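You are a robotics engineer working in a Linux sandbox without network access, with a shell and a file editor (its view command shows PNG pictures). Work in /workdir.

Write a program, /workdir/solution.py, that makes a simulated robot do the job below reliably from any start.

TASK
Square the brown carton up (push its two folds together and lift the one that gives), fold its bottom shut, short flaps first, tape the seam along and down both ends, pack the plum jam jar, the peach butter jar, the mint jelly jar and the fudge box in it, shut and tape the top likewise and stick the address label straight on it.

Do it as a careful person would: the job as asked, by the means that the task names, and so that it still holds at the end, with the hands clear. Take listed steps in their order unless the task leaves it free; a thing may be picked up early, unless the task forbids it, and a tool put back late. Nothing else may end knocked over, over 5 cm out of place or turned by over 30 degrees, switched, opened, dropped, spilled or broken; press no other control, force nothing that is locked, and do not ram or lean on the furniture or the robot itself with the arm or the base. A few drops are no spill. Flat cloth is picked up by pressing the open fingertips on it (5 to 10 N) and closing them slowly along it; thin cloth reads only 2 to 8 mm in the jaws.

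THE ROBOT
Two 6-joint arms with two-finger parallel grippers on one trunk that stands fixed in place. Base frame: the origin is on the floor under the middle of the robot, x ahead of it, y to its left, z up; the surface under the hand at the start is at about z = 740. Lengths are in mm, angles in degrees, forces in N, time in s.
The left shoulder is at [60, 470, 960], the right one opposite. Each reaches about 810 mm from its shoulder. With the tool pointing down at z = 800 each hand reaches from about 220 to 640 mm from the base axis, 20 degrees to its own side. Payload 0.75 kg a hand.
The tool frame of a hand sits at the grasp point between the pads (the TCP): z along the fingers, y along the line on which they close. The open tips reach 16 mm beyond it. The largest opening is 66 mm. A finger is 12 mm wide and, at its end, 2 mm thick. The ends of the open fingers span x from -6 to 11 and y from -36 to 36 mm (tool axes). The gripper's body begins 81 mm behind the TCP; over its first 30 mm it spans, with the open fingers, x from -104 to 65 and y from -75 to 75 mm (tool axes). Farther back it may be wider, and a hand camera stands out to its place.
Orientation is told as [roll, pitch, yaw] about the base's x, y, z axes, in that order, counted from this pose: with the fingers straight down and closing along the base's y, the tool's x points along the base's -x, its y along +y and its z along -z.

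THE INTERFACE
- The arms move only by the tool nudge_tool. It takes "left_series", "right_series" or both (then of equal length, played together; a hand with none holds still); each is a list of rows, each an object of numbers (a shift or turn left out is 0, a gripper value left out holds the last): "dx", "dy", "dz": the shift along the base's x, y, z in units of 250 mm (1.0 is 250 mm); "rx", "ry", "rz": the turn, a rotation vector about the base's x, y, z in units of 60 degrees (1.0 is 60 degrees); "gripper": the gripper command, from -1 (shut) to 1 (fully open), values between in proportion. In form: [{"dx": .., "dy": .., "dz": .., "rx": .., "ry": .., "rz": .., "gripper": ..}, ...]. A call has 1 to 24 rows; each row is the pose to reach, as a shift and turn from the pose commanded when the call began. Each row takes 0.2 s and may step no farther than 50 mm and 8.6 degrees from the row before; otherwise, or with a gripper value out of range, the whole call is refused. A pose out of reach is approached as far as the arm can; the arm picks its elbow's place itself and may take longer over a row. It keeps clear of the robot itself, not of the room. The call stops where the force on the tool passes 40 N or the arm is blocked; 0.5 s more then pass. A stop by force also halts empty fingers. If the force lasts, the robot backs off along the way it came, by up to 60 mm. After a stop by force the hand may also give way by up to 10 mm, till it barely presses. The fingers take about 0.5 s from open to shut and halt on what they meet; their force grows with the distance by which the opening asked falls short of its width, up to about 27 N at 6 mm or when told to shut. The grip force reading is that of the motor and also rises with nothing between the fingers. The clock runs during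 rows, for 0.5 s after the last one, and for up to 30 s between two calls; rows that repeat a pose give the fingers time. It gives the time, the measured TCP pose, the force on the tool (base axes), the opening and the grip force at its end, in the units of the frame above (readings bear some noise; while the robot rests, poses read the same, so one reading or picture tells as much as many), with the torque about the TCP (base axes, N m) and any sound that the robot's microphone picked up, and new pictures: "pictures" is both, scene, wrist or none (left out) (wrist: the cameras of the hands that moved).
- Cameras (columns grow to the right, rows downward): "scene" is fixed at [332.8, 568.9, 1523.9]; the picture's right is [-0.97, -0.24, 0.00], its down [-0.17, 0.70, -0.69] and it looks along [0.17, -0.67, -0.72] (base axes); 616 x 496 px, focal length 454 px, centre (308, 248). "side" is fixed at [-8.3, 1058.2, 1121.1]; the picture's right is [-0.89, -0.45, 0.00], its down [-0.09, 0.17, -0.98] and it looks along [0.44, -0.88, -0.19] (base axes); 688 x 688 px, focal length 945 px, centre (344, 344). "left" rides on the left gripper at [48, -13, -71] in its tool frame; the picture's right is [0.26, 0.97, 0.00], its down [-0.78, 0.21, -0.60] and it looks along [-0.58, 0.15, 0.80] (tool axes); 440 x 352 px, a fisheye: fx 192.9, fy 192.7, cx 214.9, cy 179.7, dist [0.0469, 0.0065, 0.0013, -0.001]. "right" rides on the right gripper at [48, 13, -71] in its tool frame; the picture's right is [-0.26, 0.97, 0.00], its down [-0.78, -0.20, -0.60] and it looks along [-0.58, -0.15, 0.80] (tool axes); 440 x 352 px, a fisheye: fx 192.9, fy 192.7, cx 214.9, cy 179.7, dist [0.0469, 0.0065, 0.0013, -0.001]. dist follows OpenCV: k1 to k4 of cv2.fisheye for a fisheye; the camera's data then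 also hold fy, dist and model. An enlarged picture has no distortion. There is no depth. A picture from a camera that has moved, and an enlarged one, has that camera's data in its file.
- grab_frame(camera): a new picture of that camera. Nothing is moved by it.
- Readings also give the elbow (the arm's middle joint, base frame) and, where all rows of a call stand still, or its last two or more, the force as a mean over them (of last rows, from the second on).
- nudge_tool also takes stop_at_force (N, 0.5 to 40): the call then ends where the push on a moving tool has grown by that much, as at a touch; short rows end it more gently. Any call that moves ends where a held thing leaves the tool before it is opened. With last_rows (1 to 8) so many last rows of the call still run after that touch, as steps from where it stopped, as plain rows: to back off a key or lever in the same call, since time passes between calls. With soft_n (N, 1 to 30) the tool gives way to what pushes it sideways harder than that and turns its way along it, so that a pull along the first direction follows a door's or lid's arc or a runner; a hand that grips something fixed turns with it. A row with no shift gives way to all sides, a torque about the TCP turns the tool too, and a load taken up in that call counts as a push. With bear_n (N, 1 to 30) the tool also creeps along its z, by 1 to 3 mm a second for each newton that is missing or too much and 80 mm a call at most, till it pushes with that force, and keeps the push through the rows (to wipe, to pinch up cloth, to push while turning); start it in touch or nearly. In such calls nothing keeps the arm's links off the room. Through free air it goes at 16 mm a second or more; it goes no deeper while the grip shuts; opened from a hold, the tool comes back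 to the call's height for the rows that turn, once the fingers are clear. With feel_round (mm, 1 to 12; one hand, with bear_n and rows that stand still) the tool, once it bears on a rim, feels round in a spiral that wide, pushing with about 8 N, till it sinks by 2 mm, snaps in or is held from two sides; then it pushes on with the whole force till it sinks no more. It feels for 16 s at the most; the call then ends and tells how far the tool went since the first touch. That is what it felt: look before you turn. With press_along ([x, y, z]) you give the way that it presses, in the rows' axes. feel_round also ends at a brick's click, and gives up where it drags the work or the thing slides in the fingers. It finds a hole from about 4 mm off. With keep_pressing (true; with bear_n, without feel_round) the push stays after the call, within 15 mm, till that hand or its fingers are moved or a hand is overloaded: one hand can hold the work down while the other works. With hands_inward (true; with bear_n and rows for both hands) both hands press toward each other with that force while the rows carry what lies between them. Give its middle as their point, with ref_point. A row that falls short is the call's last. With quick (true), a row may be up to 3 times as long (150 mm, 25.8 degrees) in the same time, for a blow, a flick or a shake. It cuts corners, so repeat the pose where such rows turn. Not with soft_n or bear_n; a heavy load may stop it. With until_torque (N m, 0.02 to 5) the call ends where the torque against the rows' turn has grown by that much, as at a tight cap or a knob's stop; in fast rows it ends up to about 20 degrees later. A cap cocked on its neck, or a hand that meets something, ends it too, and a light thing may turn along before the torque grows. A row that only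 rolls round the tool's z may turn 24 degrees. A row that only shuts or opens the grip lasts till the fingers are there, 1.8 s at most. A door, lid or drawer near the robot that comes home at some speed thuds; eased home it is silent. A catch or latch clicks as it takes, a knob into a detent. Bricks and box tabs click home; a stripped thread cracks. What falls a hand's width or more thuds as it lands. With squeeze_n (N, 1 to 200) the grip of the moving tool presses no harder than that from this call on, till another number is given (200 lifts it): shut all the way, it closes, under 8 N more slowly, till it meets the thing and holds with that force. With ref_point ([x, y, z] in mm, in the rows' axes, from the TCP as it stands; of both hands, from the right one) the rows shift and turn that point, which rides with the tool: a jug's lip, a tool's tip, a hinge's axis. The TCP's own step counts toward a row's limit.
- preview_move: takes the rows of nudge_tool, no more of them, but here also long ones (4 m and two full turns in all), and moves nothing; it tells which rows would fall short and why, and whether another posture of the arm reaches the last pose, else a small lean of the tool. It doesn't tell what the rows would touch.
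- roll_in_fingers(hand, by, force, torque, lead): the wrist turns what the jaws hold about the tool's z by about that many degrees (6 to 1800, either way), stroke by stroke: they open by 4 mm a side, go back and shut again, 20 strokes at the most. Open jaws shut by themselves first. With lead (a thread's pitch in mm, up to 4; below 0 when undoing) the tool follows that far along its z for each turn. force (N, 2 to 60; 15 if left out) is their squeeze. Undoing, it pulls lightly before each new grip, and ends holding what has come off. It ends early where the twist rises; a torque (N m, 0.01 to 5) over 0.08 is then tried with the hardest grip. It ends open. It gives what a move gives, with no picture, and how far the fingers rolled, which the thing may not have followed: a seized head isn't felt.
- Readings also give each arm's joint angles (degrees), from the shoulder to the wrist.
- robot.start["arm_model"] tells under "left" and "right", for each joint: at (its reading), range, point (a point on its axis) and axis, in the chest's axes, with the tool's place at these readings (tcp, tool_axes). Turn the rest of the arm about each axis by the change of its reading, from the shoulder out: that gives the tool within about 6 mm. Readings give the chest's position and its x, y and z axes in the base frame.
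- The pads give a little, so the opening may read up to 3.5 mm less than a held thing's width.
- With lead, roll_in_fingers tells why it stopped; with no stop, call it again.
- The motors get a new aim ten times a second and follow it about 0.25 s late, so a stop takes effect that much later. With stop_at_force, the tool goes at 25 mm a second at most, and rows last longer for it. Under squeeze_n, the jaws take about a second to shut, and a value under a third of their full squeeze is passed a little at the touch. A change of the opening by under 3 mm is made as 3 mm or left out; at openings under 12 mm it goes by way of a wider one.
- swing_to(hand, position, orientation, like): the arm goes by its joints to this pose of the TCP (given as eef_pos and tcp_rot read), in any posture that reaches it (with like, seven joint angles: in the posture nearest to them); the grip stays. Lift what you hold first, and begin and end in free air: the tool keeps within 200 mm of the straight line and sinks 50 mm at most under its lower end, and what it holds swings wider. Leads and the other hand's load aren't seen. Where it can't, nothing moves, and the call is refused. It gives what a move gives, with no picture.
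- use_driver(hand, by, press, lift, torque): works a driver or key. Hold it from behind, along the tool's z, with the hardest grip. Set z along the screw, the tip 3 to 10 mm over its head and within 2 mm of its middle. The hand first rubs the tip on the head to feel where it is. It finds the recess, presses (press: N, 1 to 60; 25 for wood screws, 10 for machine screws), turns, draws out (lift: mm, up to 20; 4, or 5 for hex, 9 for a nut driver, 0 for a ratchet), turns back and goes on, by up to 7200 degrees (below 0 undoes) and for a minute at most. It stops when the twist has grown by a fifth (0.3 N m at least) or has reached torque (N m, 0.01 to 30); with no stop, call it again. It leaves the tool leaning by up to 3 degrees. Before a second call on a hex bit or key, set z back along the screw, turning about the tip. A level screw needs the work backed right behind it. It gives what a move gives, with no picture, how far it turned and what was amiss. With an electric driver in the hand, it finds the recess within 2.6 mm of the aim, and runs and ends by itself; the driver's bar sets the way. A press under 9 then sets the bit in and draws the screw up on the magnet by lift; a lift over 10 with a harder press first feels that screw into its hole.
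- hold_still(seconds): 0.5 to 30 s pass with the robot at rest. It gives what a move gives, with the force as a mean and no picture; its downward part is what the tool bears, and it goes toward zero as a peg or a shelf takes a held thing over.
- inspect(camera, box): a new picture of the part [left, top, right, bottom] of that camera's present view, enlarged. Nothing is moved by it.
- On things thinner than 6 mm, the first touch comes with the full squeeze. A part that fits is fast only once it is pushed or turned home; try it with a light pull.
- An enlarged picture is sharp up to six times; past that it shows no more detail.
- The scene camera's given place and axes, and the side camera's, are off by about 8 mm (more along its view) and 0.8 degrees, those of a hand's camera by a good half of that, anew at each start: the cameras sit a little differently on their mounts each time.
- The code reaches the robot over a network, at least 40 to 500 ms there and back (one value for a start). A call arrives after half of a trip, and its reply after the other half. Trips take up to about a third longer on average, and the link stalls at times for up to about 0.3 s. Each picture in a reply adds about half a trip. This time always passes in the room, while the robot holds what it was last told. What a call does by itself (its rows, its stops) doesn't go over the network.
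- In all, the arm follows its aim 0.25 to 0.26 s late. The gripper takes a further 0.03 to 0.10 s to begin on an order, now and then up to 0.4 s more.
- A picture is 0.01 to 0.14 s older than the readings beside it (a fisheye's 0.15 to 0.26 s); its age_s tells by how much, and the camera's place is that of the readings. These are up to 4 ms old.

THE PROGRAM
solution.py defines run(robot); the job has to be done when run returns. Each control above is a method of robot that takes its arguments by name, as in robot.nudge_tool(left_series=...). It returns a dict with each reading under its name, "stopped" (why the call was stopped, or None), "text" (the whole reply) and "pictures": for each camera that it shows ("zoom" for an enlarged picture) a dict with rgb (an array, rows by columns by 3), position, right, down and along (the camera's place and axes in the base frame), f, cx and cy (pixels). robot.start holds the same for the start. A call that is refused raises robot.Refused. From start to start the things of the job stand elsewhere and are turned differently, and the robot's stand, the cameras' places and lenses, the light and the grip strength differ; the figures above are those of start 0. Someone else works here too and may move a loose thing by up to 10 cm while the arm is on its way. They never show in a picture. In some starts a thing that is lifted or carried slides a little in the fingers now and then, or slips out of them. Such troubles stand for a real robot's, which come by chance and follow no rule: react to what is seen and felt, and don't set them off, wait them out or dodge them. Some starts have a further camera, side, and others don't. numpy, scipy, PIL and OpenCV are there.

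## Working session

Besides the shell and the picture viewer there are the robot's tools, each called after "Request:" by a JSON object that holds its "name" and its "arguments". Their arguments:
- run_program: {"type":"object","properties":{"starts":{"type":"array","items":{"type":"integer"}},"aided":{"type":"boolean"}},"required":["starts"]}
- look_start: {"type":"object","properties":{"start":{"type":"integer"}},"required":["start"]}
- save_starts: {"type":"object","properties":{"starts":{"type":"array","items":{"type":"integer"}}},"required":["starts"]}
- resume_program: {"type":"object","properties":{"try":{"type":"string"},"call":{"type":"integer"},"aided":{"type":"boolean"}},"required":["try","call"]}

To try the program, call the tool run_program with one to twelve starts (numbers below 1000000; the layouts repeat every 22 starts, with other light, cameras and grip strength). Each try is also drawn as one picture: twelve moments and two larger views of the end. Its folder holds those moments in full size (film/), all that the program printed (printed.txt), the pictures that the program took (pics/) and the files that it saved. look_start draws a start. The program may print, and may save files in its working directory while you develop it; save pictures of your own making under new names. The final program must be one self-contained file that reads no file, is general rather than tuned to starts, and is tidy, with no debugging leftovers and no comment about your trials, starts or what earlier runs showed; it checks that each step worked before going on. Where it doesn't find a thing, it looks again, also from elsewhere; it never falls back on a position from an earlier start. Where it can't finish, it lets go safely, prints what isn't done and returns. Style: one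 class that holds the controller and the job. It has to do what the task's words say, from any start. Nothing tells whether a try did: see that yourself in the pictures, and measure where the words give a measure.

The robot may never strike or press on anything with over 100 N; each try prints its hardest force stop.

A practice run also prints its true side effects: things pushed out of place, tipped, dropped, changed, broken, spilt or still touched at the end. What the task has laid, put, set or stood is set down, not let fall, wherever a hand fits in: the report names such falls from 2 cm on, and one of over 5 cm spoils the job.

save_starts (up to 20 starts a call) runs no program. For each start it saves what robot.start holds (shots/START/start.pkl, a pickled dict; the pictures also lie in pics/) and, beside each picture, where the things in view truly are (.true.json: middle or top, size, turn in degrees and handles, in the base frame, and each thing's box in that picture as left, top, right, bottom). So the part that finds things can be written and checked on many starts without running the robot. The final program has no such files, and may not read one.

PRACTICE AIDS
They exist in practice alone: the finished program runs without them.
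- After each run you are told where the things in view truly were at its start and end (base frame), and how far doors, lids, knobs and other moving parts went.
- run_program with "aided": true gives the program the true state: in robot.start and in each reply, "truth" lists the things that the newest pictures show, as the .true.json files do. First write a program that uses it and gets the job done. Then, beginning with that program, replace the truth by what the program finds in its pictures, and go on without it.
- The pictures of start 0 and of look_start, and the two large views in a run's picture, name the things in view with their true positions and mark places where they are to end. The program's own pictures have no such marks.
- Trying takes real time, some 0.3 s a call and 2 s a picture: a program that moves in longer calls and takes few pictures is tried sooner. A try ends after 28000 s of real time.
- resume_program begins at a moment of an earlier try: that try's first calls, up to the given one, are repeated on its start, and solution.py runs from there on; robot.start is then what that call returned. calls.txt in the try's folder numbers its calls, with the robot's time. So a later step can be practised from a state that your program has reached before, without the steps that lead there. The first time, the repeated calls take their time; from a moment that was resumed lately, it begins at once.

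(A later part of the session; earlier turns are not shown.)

View /workdir/view/a.jpg

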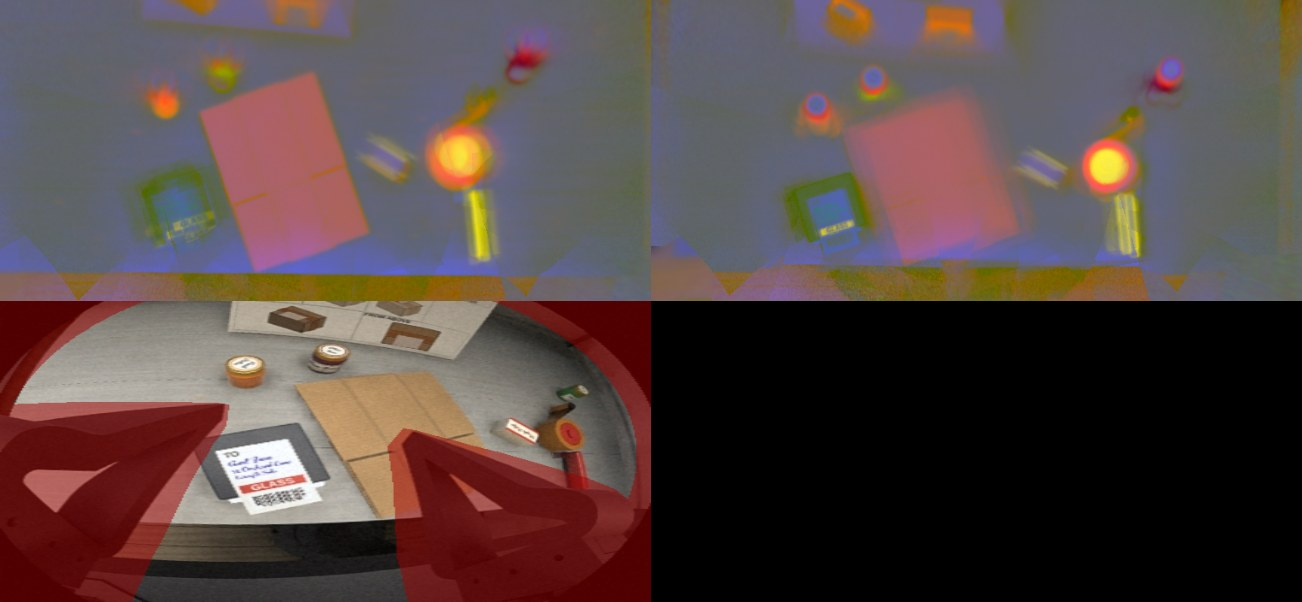

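```bash
cd /workdir && ls && wc -l src/* exp/dev.py
```

```text
data
exp
lg
lib.py
mk
old
pics
pv
runs
shots
solution.py
src
start0
tools
view
  230 src/a_geometry.py
  171 src/b_control.py
   86 src/c_calibrate.py
   90 src/d_see.py
   21 src/j_find.py
  167 src/k_open.py
  153 src/m_pack.py
  124 src/n_shut.py
   78 src/o_tape.py
   54 src/p_label.py
   33 src/x_job.py
  128 exp/dev.py
 1335 total
```

```bash
cd /workdir && cat src/a_geometry.py src/b_control.py
```

```text
"""Builds a flat carton up, packs it, tapes it shut and labels it.

Lengths are in mm and angles in degrees. A pose is a pair (position, rotation matrix) in the
base frame; a waypoint may add the opening of the jaws as a third item.
"""
import itertools
import math

import cv2
import numpy as np
from scipy.optimize import least_squares
from scipy.spatial.transform import Rotation


def vec(*values):
    return np.array(values, float)


X, Y, Z = np.eye(3)
DOWN = np.diag([-1., 1., -1.])
SIGN = {'left': 1, 'right': -1}
SIDE = {k: side for side, k in SIGN.items()}
SHOULDER = {'left': vec(60, 470, 960), 'right': vec(60, -470, 960)}
UPPER_ARM, FOREARM, HAND, FINGERTIP = 305.9, 300., 199.7, 16.
JOINT_LOW = vec(-175, -104, 2, -175, -105, -175)
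JOINT_HIGH = vec(175, 70, 178, 175, 126, 175)
# Friction and sag leave each joint within this band round its command, before any load.
PLAY_LOW = vec(-.12, -.3, -.05, -.2, 0, -.17)
PLAY_HIGH = vec(.15, .75, .75, .2, .3, .15)
TABLE = 740.
PLATFORM = 185, 835  # front edge and top of the robot's own stand


def unit(v):
    v = np.asarray(v, float)
    return v / np.linalg.norm(v, axis=-1, keepdims=True)


def cos_sin(angle):
    return math.cos(math.radians(angle)), math.sin(math.radians(angle))


def bearing(v):
    return math.degrees(math.atan2(v[1], v[0]))


def wrap(angle, period=360):
    return (angle + period / 2) % period - period / 2


def rx(angle):
    c, s = cos_sin(angle)
    return np.array([[1, 0, 0], [0, c, -s], [0, s, c]])


def ry(angle):
    c, s = cos_sin(angle)
    return np.array([[c, 0, s], [0, 1, 0], [-s, 0, c]])


def rz(angle):
    c, s = cos_sin(angle)
    return np.array([[c, -s, 0], [s, c, 0], [0, 0, 1]])


def from_rotvec(v):
    return Rotation.from_rotvec(v, degrees=True).as_matrix()


def to_rotvec(rot):
    return Rotation.from_matrix(rot).as_rotvec(degrees=True)


def blend(a, b, t):
    return a[0] + (b[0] - a[0]) * t, from_rotvec(to_rotvec(b[1] @ a[1].T) * t) @ a[1]


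def apart(a, b):
    """Distance and angle between two poses."""
    return np.linalg.norm(a[0] - b[0]), np.linalg.norm(to_rotvec(a[1] @ b[1].T))


def hand(heading, pitch=90, roll=0):
    """Fingers pointing along `heading`, `pitch` below level, rolled about their own axis.

    Unrolled, the jaws close on a level line and the camera hangs on the near, lower side.
    """
    return rz(heading) @ ry(pitch - 90) @ DOWN @ rz(roll)


def tips_at(point, rot, *opening):
    return (point - rot[:, 2] * FINGERTIP, rot) + opening


def forward(side, q):
    k = -SIGN[side]
    waist = rz(k * q[0])
    elbow = SHOULDER[side] + waist @ ry(q[1] - 78.79) @ X * UPPER_ARM
    forearm = waist @ ry(q[1] + q[2] - 90)
    end = forearm @ rx(k * q[3]) @ ry(q[4]) @ rx(k * q[5])
    rot = np.c_[-end[:, 2], end[:, 1], end[:, 0]]
    return elbow + forearm[:, 0] * FOREARM + rot[:, 2] * HAND, rot


def inverse(side, point, rot):
    """Joint angles for both postures of the wrist; a wrist out of reach is drawn in."""
    k = -SIGN[side]
    wrist = point - rot[:, 2] * HAND - SHOULDER[side]
    d = min(np.linalg.norm(wrist), UPPER_ARM + FOREARM - 1)
    rise = math.degrees(math.atan2(wrist[2], math.hypot(wrist[0], wrist[1])))
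    up = math.degrees(math.acos((UPPER_ARM**2 + d * d - FOREARM**2) / (2 * UPPER_ARM * d)))
    down = math.degrees(math.acos((FOREARM**2 + d * d - UPPER_ARM**2) / (2 * FOREARM * d)))
    arm = [k * bearing(wrist), 78.79 - rise - up, 11.21 + up + down]
    m = (rz(bearing(wrist)) @ ry(down - rise)).T @ np.c_[rot[:, 2], rot[:, 1], -rot[:, 0]]
    bend = math.degrees(math.acos(np.clip(m[0, 0], -1, 1)))
    first, last = bearing((-m[2, 0], m[1, 0])), bearing((m[0, 2], m[0, 1]))
    return [vec(*arm, k * first, bend, k * last),
            vec(*arm, k * wrap(first + 180), -bend, k * wrap(last + 180))]


def joint_room(q):
    return min((q - JOINT_LOW).min(), (JOINT_HIGH - q).min())


def reach(side, point, rot):
    return np.linalg.norm(point - rot[:, 2] * HAND - SHOULDER[side])


def shoulder_load(q, payload):
    """Torque in N m that the arm and a payload in kg put on the shoulder."""
    upper, fore = UPPER_ARM * cos_sin(q[1] - 78.79)[0], FOREARM * cos_sin(q[1] + q[2] - 90)[0]
    tool = (ry(q[1] + q[2] - 90) @ rx(q[3]) @ ry(q[4]))[0, 0]
    return (2.29 * upper + 1.42 * fore + 100 * tool + payload * (upper + fore + HAND * tool)) / 102


def within_reach(side, pose):
    """The pose, with the hand leant toward its shoulder as far as the arm needs."""
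    point, rot = pose[:2]
    for _ in range(30):
        if reach(side, point, rot) < 590:
            break
        rot = from_rotvec(2 * unit(np.cross(rot[:, 2], point - SHOULDER[side]))) @ rot
    return (point, rot) + pose[2:]


def hand_outline(side, pose, opening):
    """Points on fingers, rail, cameras and wrist, for keeping the hand off things."""
    half = [(x * k, opening / 2 + y, z) for k in (1, -1)
            for x, y, z in ((6, 2, 16), (15, 13, -12), (24, 24, -40), (22, 24, -72))]
    half += [(x * k, y, z) for k in (1, -1) for x, y, z in (
        (15, 75, -80), (23, 40, -80), (30, 0, -80), (15, 75, -102), (30, 30, -140), (35, 35, -200))]
    half += [(-100, 21, -92), (-110, 21, -118), (-80, 21, -102), (-50, 21, -112)]
    lens = [(x, y - 13 * SIGN[side], z) for y in (-15, 15) for x, z in ((65, -74), (44, -60))]
    return pose[0] + np.r_[half, np.array(half) * (1, -1, 1), lens] @ pose[1].T


def outside(points, x, y, half_x, half_y, rounding):
    """How far points lie outside a rounded rectangle, seen from above."""
    out = np.abs(points[..., :2] - (x, y)) - (half_x, half_y)
    return np.linalg.norm(np.maximum(out, 0), axis=-1) + np.minimum(out.max(-1), 0) - rounding


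def level_grid(centre, half_x, half_y, step):
    x, y = (np.arange(-(half // step), half // step + 1) * step for half in (half_x, half_y))
    return np.stack(np.meshgrid(x, y, [0], indexing='ij'), -1)[:, :, 0] + centre


def block_distance(points, blocks, centre, yaw):
    """Least distance from points to a thing made of rounded blocks; below 0 inside it."""
    local = (points - (*centre[:2], TABLE)) @ rz(yaw)
    least = math.inf
    for *shape, height in blocks:
        least = min(least, np.maximum(outside(local, *shape), local[:, 2] - height).min())
    return least


def rectangle(half_x, half_y, z=0):
    """Points all round a level rectangle."""
    t = np.linspace(-1, 1, 12, endpoint=False)
    ring = np.r_[np.c_[t, t * 0 + 1], np.c_[t * 0 + 1, -t]]
    return np.c_[np.r_[ring, -ring] * (half_x, half_y), np.full(48, z)]


def on_flap(hinge, angle, radius, out=0):
    """Distance from the carton's middle, and height, of a point on the outer face of a flap."""
    c, s = cos_sin(angle)
    return hinge - radius * s + (2 + out) * c, radius * c + (2 + out) * s


CARTON, GUN, FEEDER, FUDGE = 'brown carton', 'tape gun', 'label feeder', 'fudge box'
LABEL = 'address label'
JARS = 'plum jam jar', 'peach butter jar', 'mint jelly jar'
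ITEMS = *JARS, FUDGE
# Each thing as rounded blocks: x and y of the middle, half length, half width, rounding, height.
BLOCKS = {'flat': [(0, 0, 122, 174, 0, 12)], 'tube': [(0, -15, 122, 118, 0, 152)],
          'standing': [(0, 0, 103, 76, 0, 245)], 'inverted': [(0, 0, 103, 76, 0, 174)],
          'open': [(0, 0, 103, 76, 0, 174)], 'shut': [(0, 0, 103, 76, 0, 103)],
          GUN: [(33, 7, 0, 0, 54, 58), (-90, -16, 68, 14, 0, 48), (60, -30, 94, 32, 0, 58)],
          FEEDER: [(0, 0, 60, 59, 0, 76)], LABEL: [(0, 0, 38, 57, 0, 76)],
          FUDGE: [(0, 0, 40, 22.5, 0, 40)], **{jar: [(0, 0, 0, 0, 26, 66)] for jar in JARS}}
# Tints against the table: warmth (red over blue), redness and brightness, as logarithms.
BROWN, ORANGE, RED, GOLD = (.45, 0, 0), (.9, 0, -.25), (.85, .8, -.35), (.45, 0, .1)
WHITE, CREAM, SLATE, SHADE = (-.08, 0, .45), (.08, 0, .4), (-.1, 0, -.35), (.45, 0, -.5)
# How each thing looks from above: layers of (height, [rounded rectangle and its tint]).
PATTERNS = {
    CARTON: [(749, [(0, 0, 122, 174, 0, BROWN), (86, 27, 36, 2.5, 0, SHADE),
                    (-86, 27, 36, 2.5, 0, SHADE)])],
    GUN: [(795, [(33, 7, 0, 0, 53, ORANGE), (33, 7, 0, 0, 36, RED)]),
          (775, [(-92, -17, 65, 13, 0, RED)])],
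    LABEL: [(815, [(0, 26, 52, 52, 0, SLATE), (0, 0, 38, 57, 0, WHITE), (0, -14, 33, 6.5, 0, RED)])],
    FUDGE: [(780, [(0, 0, 40, 22.5, 0, RED), (0, 0, 40, 15.5, 0, CREAM)])],
    **{jar: [(806, [(0, 0, 0, 0, 25, GOLD), (0, 0, 0, 0, 17, WHITE)])] for jar in JARS}}
WIDTHS = {FUDGE: 45, **{jar: 52 for jar in JARS}}
HALF_LENGTH, HALF_WIDTH, HALF_FLAT = 101.5, 74.5, 174.
PACK_PITCH = 62
HOLDING = hand(-75, 38, 180)
# The gun's frame: from the handle's middle toward the roller, toward the roll, and across.
GUN_CENTRE, ROLLER = vec(94.3, 17.2, 0), vec(234, -35, 0)
GUN_GRIP = vec(52, 0, -1), hand(180)
# Joint angles from which a hand's camera sees the table, with every joint well exercised.
TOUR = np.array([
    (50, -15, 125, -45, 40, -115), (75, 25, 75, -65, 100, -120), (45, 15, 70, -15, 45, -160),
    (25, -15, 130, 60, 20, -160), (50, -25, 140, -45, 20, -40), (60, -20, 155, -130, 55, -15),
    (60, 25, 65, -30, 90, -15), (35, 0, 80, -10, 80, 35), (55, 35, 35, -15, 100, 50),
    (25, 35, 40, 50, 95, 40), (-5, 20, 60, 30, 110, -20), (-35, -35, 150, 85, 80, 40),
    (0, -15, 105, 0, 70, 0)], float)


class Unfinished(Exception):
    """A step could not be done."""
class CartonPacker:
    """Controls both arms and does the job with them."""

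    def __init__(self, robot):
        self.robot = robot
        self.reply = robot.start
        # Per arm: 6 joint offsets, 3 shoulder shifts, 3 camera shifts, 3 camera turns.
        self.errors = {side: np.zeros(15) for side in SIGN}
        self.trim = {side: np.zeros(6) for side in SIGN}
        self.payload = {side: 0. for side in SIGN}
        self.aim = {side: self.joints(side) for side in SIGN}
        self.play = {side: sum(self.play_band(side, self.aim[side])) / 2 for side in SIGN}
        self.things = {}
        self.table_tint = {side: np.zeros(3) for side in SIGN}
        self.shape, self.skew = 'flat', 0.
        self.flat_place = self.slide = self.swept = self.gun_home = self.gun_grip = None

    # ------------------------------------------------------------------ arms

    def joints(self, side):
        return np.delete(vec(*self.reply[side + '_joint angles']), 2)

    def true_pose(self, side, q):
        point, rot = forward(side, q + self.errors[side][:6])
        return point + self.errors[side][6:9], rot

    def pose(self, side):
        return self.true_pose(side, self.joints(side))

    def goal(self, side):
        return self.true_pose(side, self.aim[side])

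    def opening(self, side):
        return self.reply[side + '_opening']

    def force(self, side):
        return vec(*self.reply[side + '_contact_force'])

    def torque(self, side):
        return vec(*self.reply[side + '_wrist_torque'])

    def postures(self, side, pose):
        error = self.errors[side]
        return [q - error[:6] for q in inverse(side, pose[0] - error[6:9], pose[1])]

    def nearest(self, side, pose, q):
        return min(self.postures(side, pose), key=lambda other: np.abs(other - q).sum())

    def play_band(self, side, q):
        load = shoulder_load(q, self.payload[side]) * vec(0, 1, 0, 0, 0, 0)
        return PLAY_LOW + .08 * load, PLAY_HIGH + .2 * load

    def command(self, side, q, play):
        return forward(side, q - play - self.trim[side])

    def plan_rows(self, paths, speed, turn):
        """Cuts straight paths into rows of (joints, play, command, opening) for each hand."""
        state = {s: (self.aim[s], self.play[s], self.command(s, self.aim[s], self.play[s]))
                 for s in paths}
        begin = {s: self.goal(s) for s in paths}
        rows = []
        for waypoints in zip(*paths.values()):
            ends = dict(zip(paths, waypoints))
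            spans = [apart(ends[s], begin[s]) for s in paths]
            count = math.ceil(max(max(d / speed, a / turn) for d, a in spans) * 5 - .01) or 1
            for i in range(1, count + 1):
                after = {}
                for s in paths:
                    q = self.nearest(s, blend(begin[s], ends[s], i / count), state[s][0])
                    play = np.clip(state[s][1] - 15 * (q - state[s][0]), *self.play_band(s, q))
                    after[s] = q, play, self.command(s, q, play)
                spans = [apart(after[s][2], state[s][2]) for s in paths]
                parts = math.ceil(max(max(d / 48, a / 8.2) for d, a in spans)) or 1
                for j in range(1, parts + 1):
                    rows.append({s: (*after[s][:2], blend(state[s][2], after[s][2], j / parts),
                                     ends[s][2:]) for s in paths})
                state = after
            begin = ends
        return rows

    def move(self, speed=150., turn=35., hold=0, options=None, **paths):
        """Moves one hand or both through waypoints; False if the robot stopped on the way."""
        rows = self.plan_rows(paths, speed, turn)
        rows += rows[-1:] * hold
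        for first in range(0, len(rows), 24):
            chunk, series = rows[first:first + 24], {}
            for s in paths:
                origin, axes = self.command(s, self.aim[s], self.play[s])
                series[s + '_series'] = []
                for _, _, (point, rot), opening in (row[s] for row in chunk):
                    values = np.r_[(point - origin) / 250, to_rotvec(rot @ axes.T) / 60,
                                   np.clip(np.divide(opening, 33) - 1, -1, 1)]
                    names = 'dx', 'dy', 'dz', 'rx', 'ry', 'rz', 'gripper'
                    series[s + '_series'].append(dict(zip(names, values.tolist())))
            self.reply = self.robot.nudge_tool(**series, **(options or {}))
            if self.reply['stopped']:
                self.restart_from_readings()
                return False
            for s in paths:
                self.aim[s], self.play[s] = chunk[-1][s][:2]
        return True

    def restart_from_readings(self):
        """After a stop the robot's commands are where its hands stand."""
        for side in SIGN:
            self.aim[side] = self.joints(side)
            self.play[side], self.trim[side] = np.zeros(6), np.zeros(6)

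    def go(self, side, *waypoints, **how):
        return self.move(**{side: waypoints}, **how)

    def both(self, path, **how):
        """Moves both hands; `path` gives the waypoints for 1 (left) and -1 (right)."""
        return self.move(**{side: path(k) for side, k in SIGN.items()}, **how)

    def shifted(self, side, shift, *opening):
        point, rot = self.goal(side)
        return (point + shift, rot) + opening

    def shift(self, side, shift, *opening, **how):
        return self.go(side, self.shifted(side, shift, *opening), **how)

    def grip(self, side, opening, **options):
        return self.go(side, self.shifted(side, 0, opening), hold=2, options=options)

    def settle(self, *sides, within=1.5):
        """In free air: takes out what the soft joints have left of the last move."""
        goals = {s: [self.goal(s)] for s in sides}
        for _ in range(2):
            off = {s: goals[s] for s in sides if apart(self.pose(s), goals[s][0])[0] > within}
            if not off:
                return
            for s in off:
                self.trim[s] = self.trim[s] + self.joints(s) - self.aim[s]
                self.aim[s] = self.joints(s)
            self.move(**off)

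    def lower(self, side, height, **how):
        """Goes on down until the hand, as measured, is at this height."""
        return self.shift(side, Z * (height - self.pose(side)[0][2]), speed=40, **how)

    def swing_joints(self, side, q):
        point, rot = forward(side, q)
        angles = Rotation.from_matrix(rot @ DOWN).as_euler('xyz', degrees=True)
        self.reply = self.robot.swing_to(hand=side, position=point.tolist(),
                                         orientation=angles.tolist(),
                                         like=np.insert(q, 2, 0).tolist())
        if self.reply['stopped']:
            self.restart_from_readings()
            return False
        self.aim[side] = self.joints(side)
        self.play[side] = np.clip(self.aim[side] - q, *self.play_band(side, q))
        self.trim[side] = self.aim[side] - q - self.play[side]
        return True

    def ease(self, side, q, poses):
        """How far the joints keep from their limits, and the wrist from straight, along a path."""
        least = math.inf
        for a, b in zip(poses, poses[1:]):
            for t in np.linspace(0, 1, 7):
                q = min((q + wrap(other - q) for other in self.postures(side, blend(a, b, t))),
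                        key=lambda other: np.abs(other - q).sum())
                least = min(least, joint_room(q), 3 * abs(q[4]))
        return least

    def swing(self, side, pose, *then):
        """Goes to a pose through free air, in the posture that suits the poses that follow."""
        first, second = self.postures(side, pose)
        if then and self.ease(side, first, (pose, *then)) < min(15, self.ease(side, second, (pose, *then))):
            first = second
        return self.swing_joints(side, first)
```

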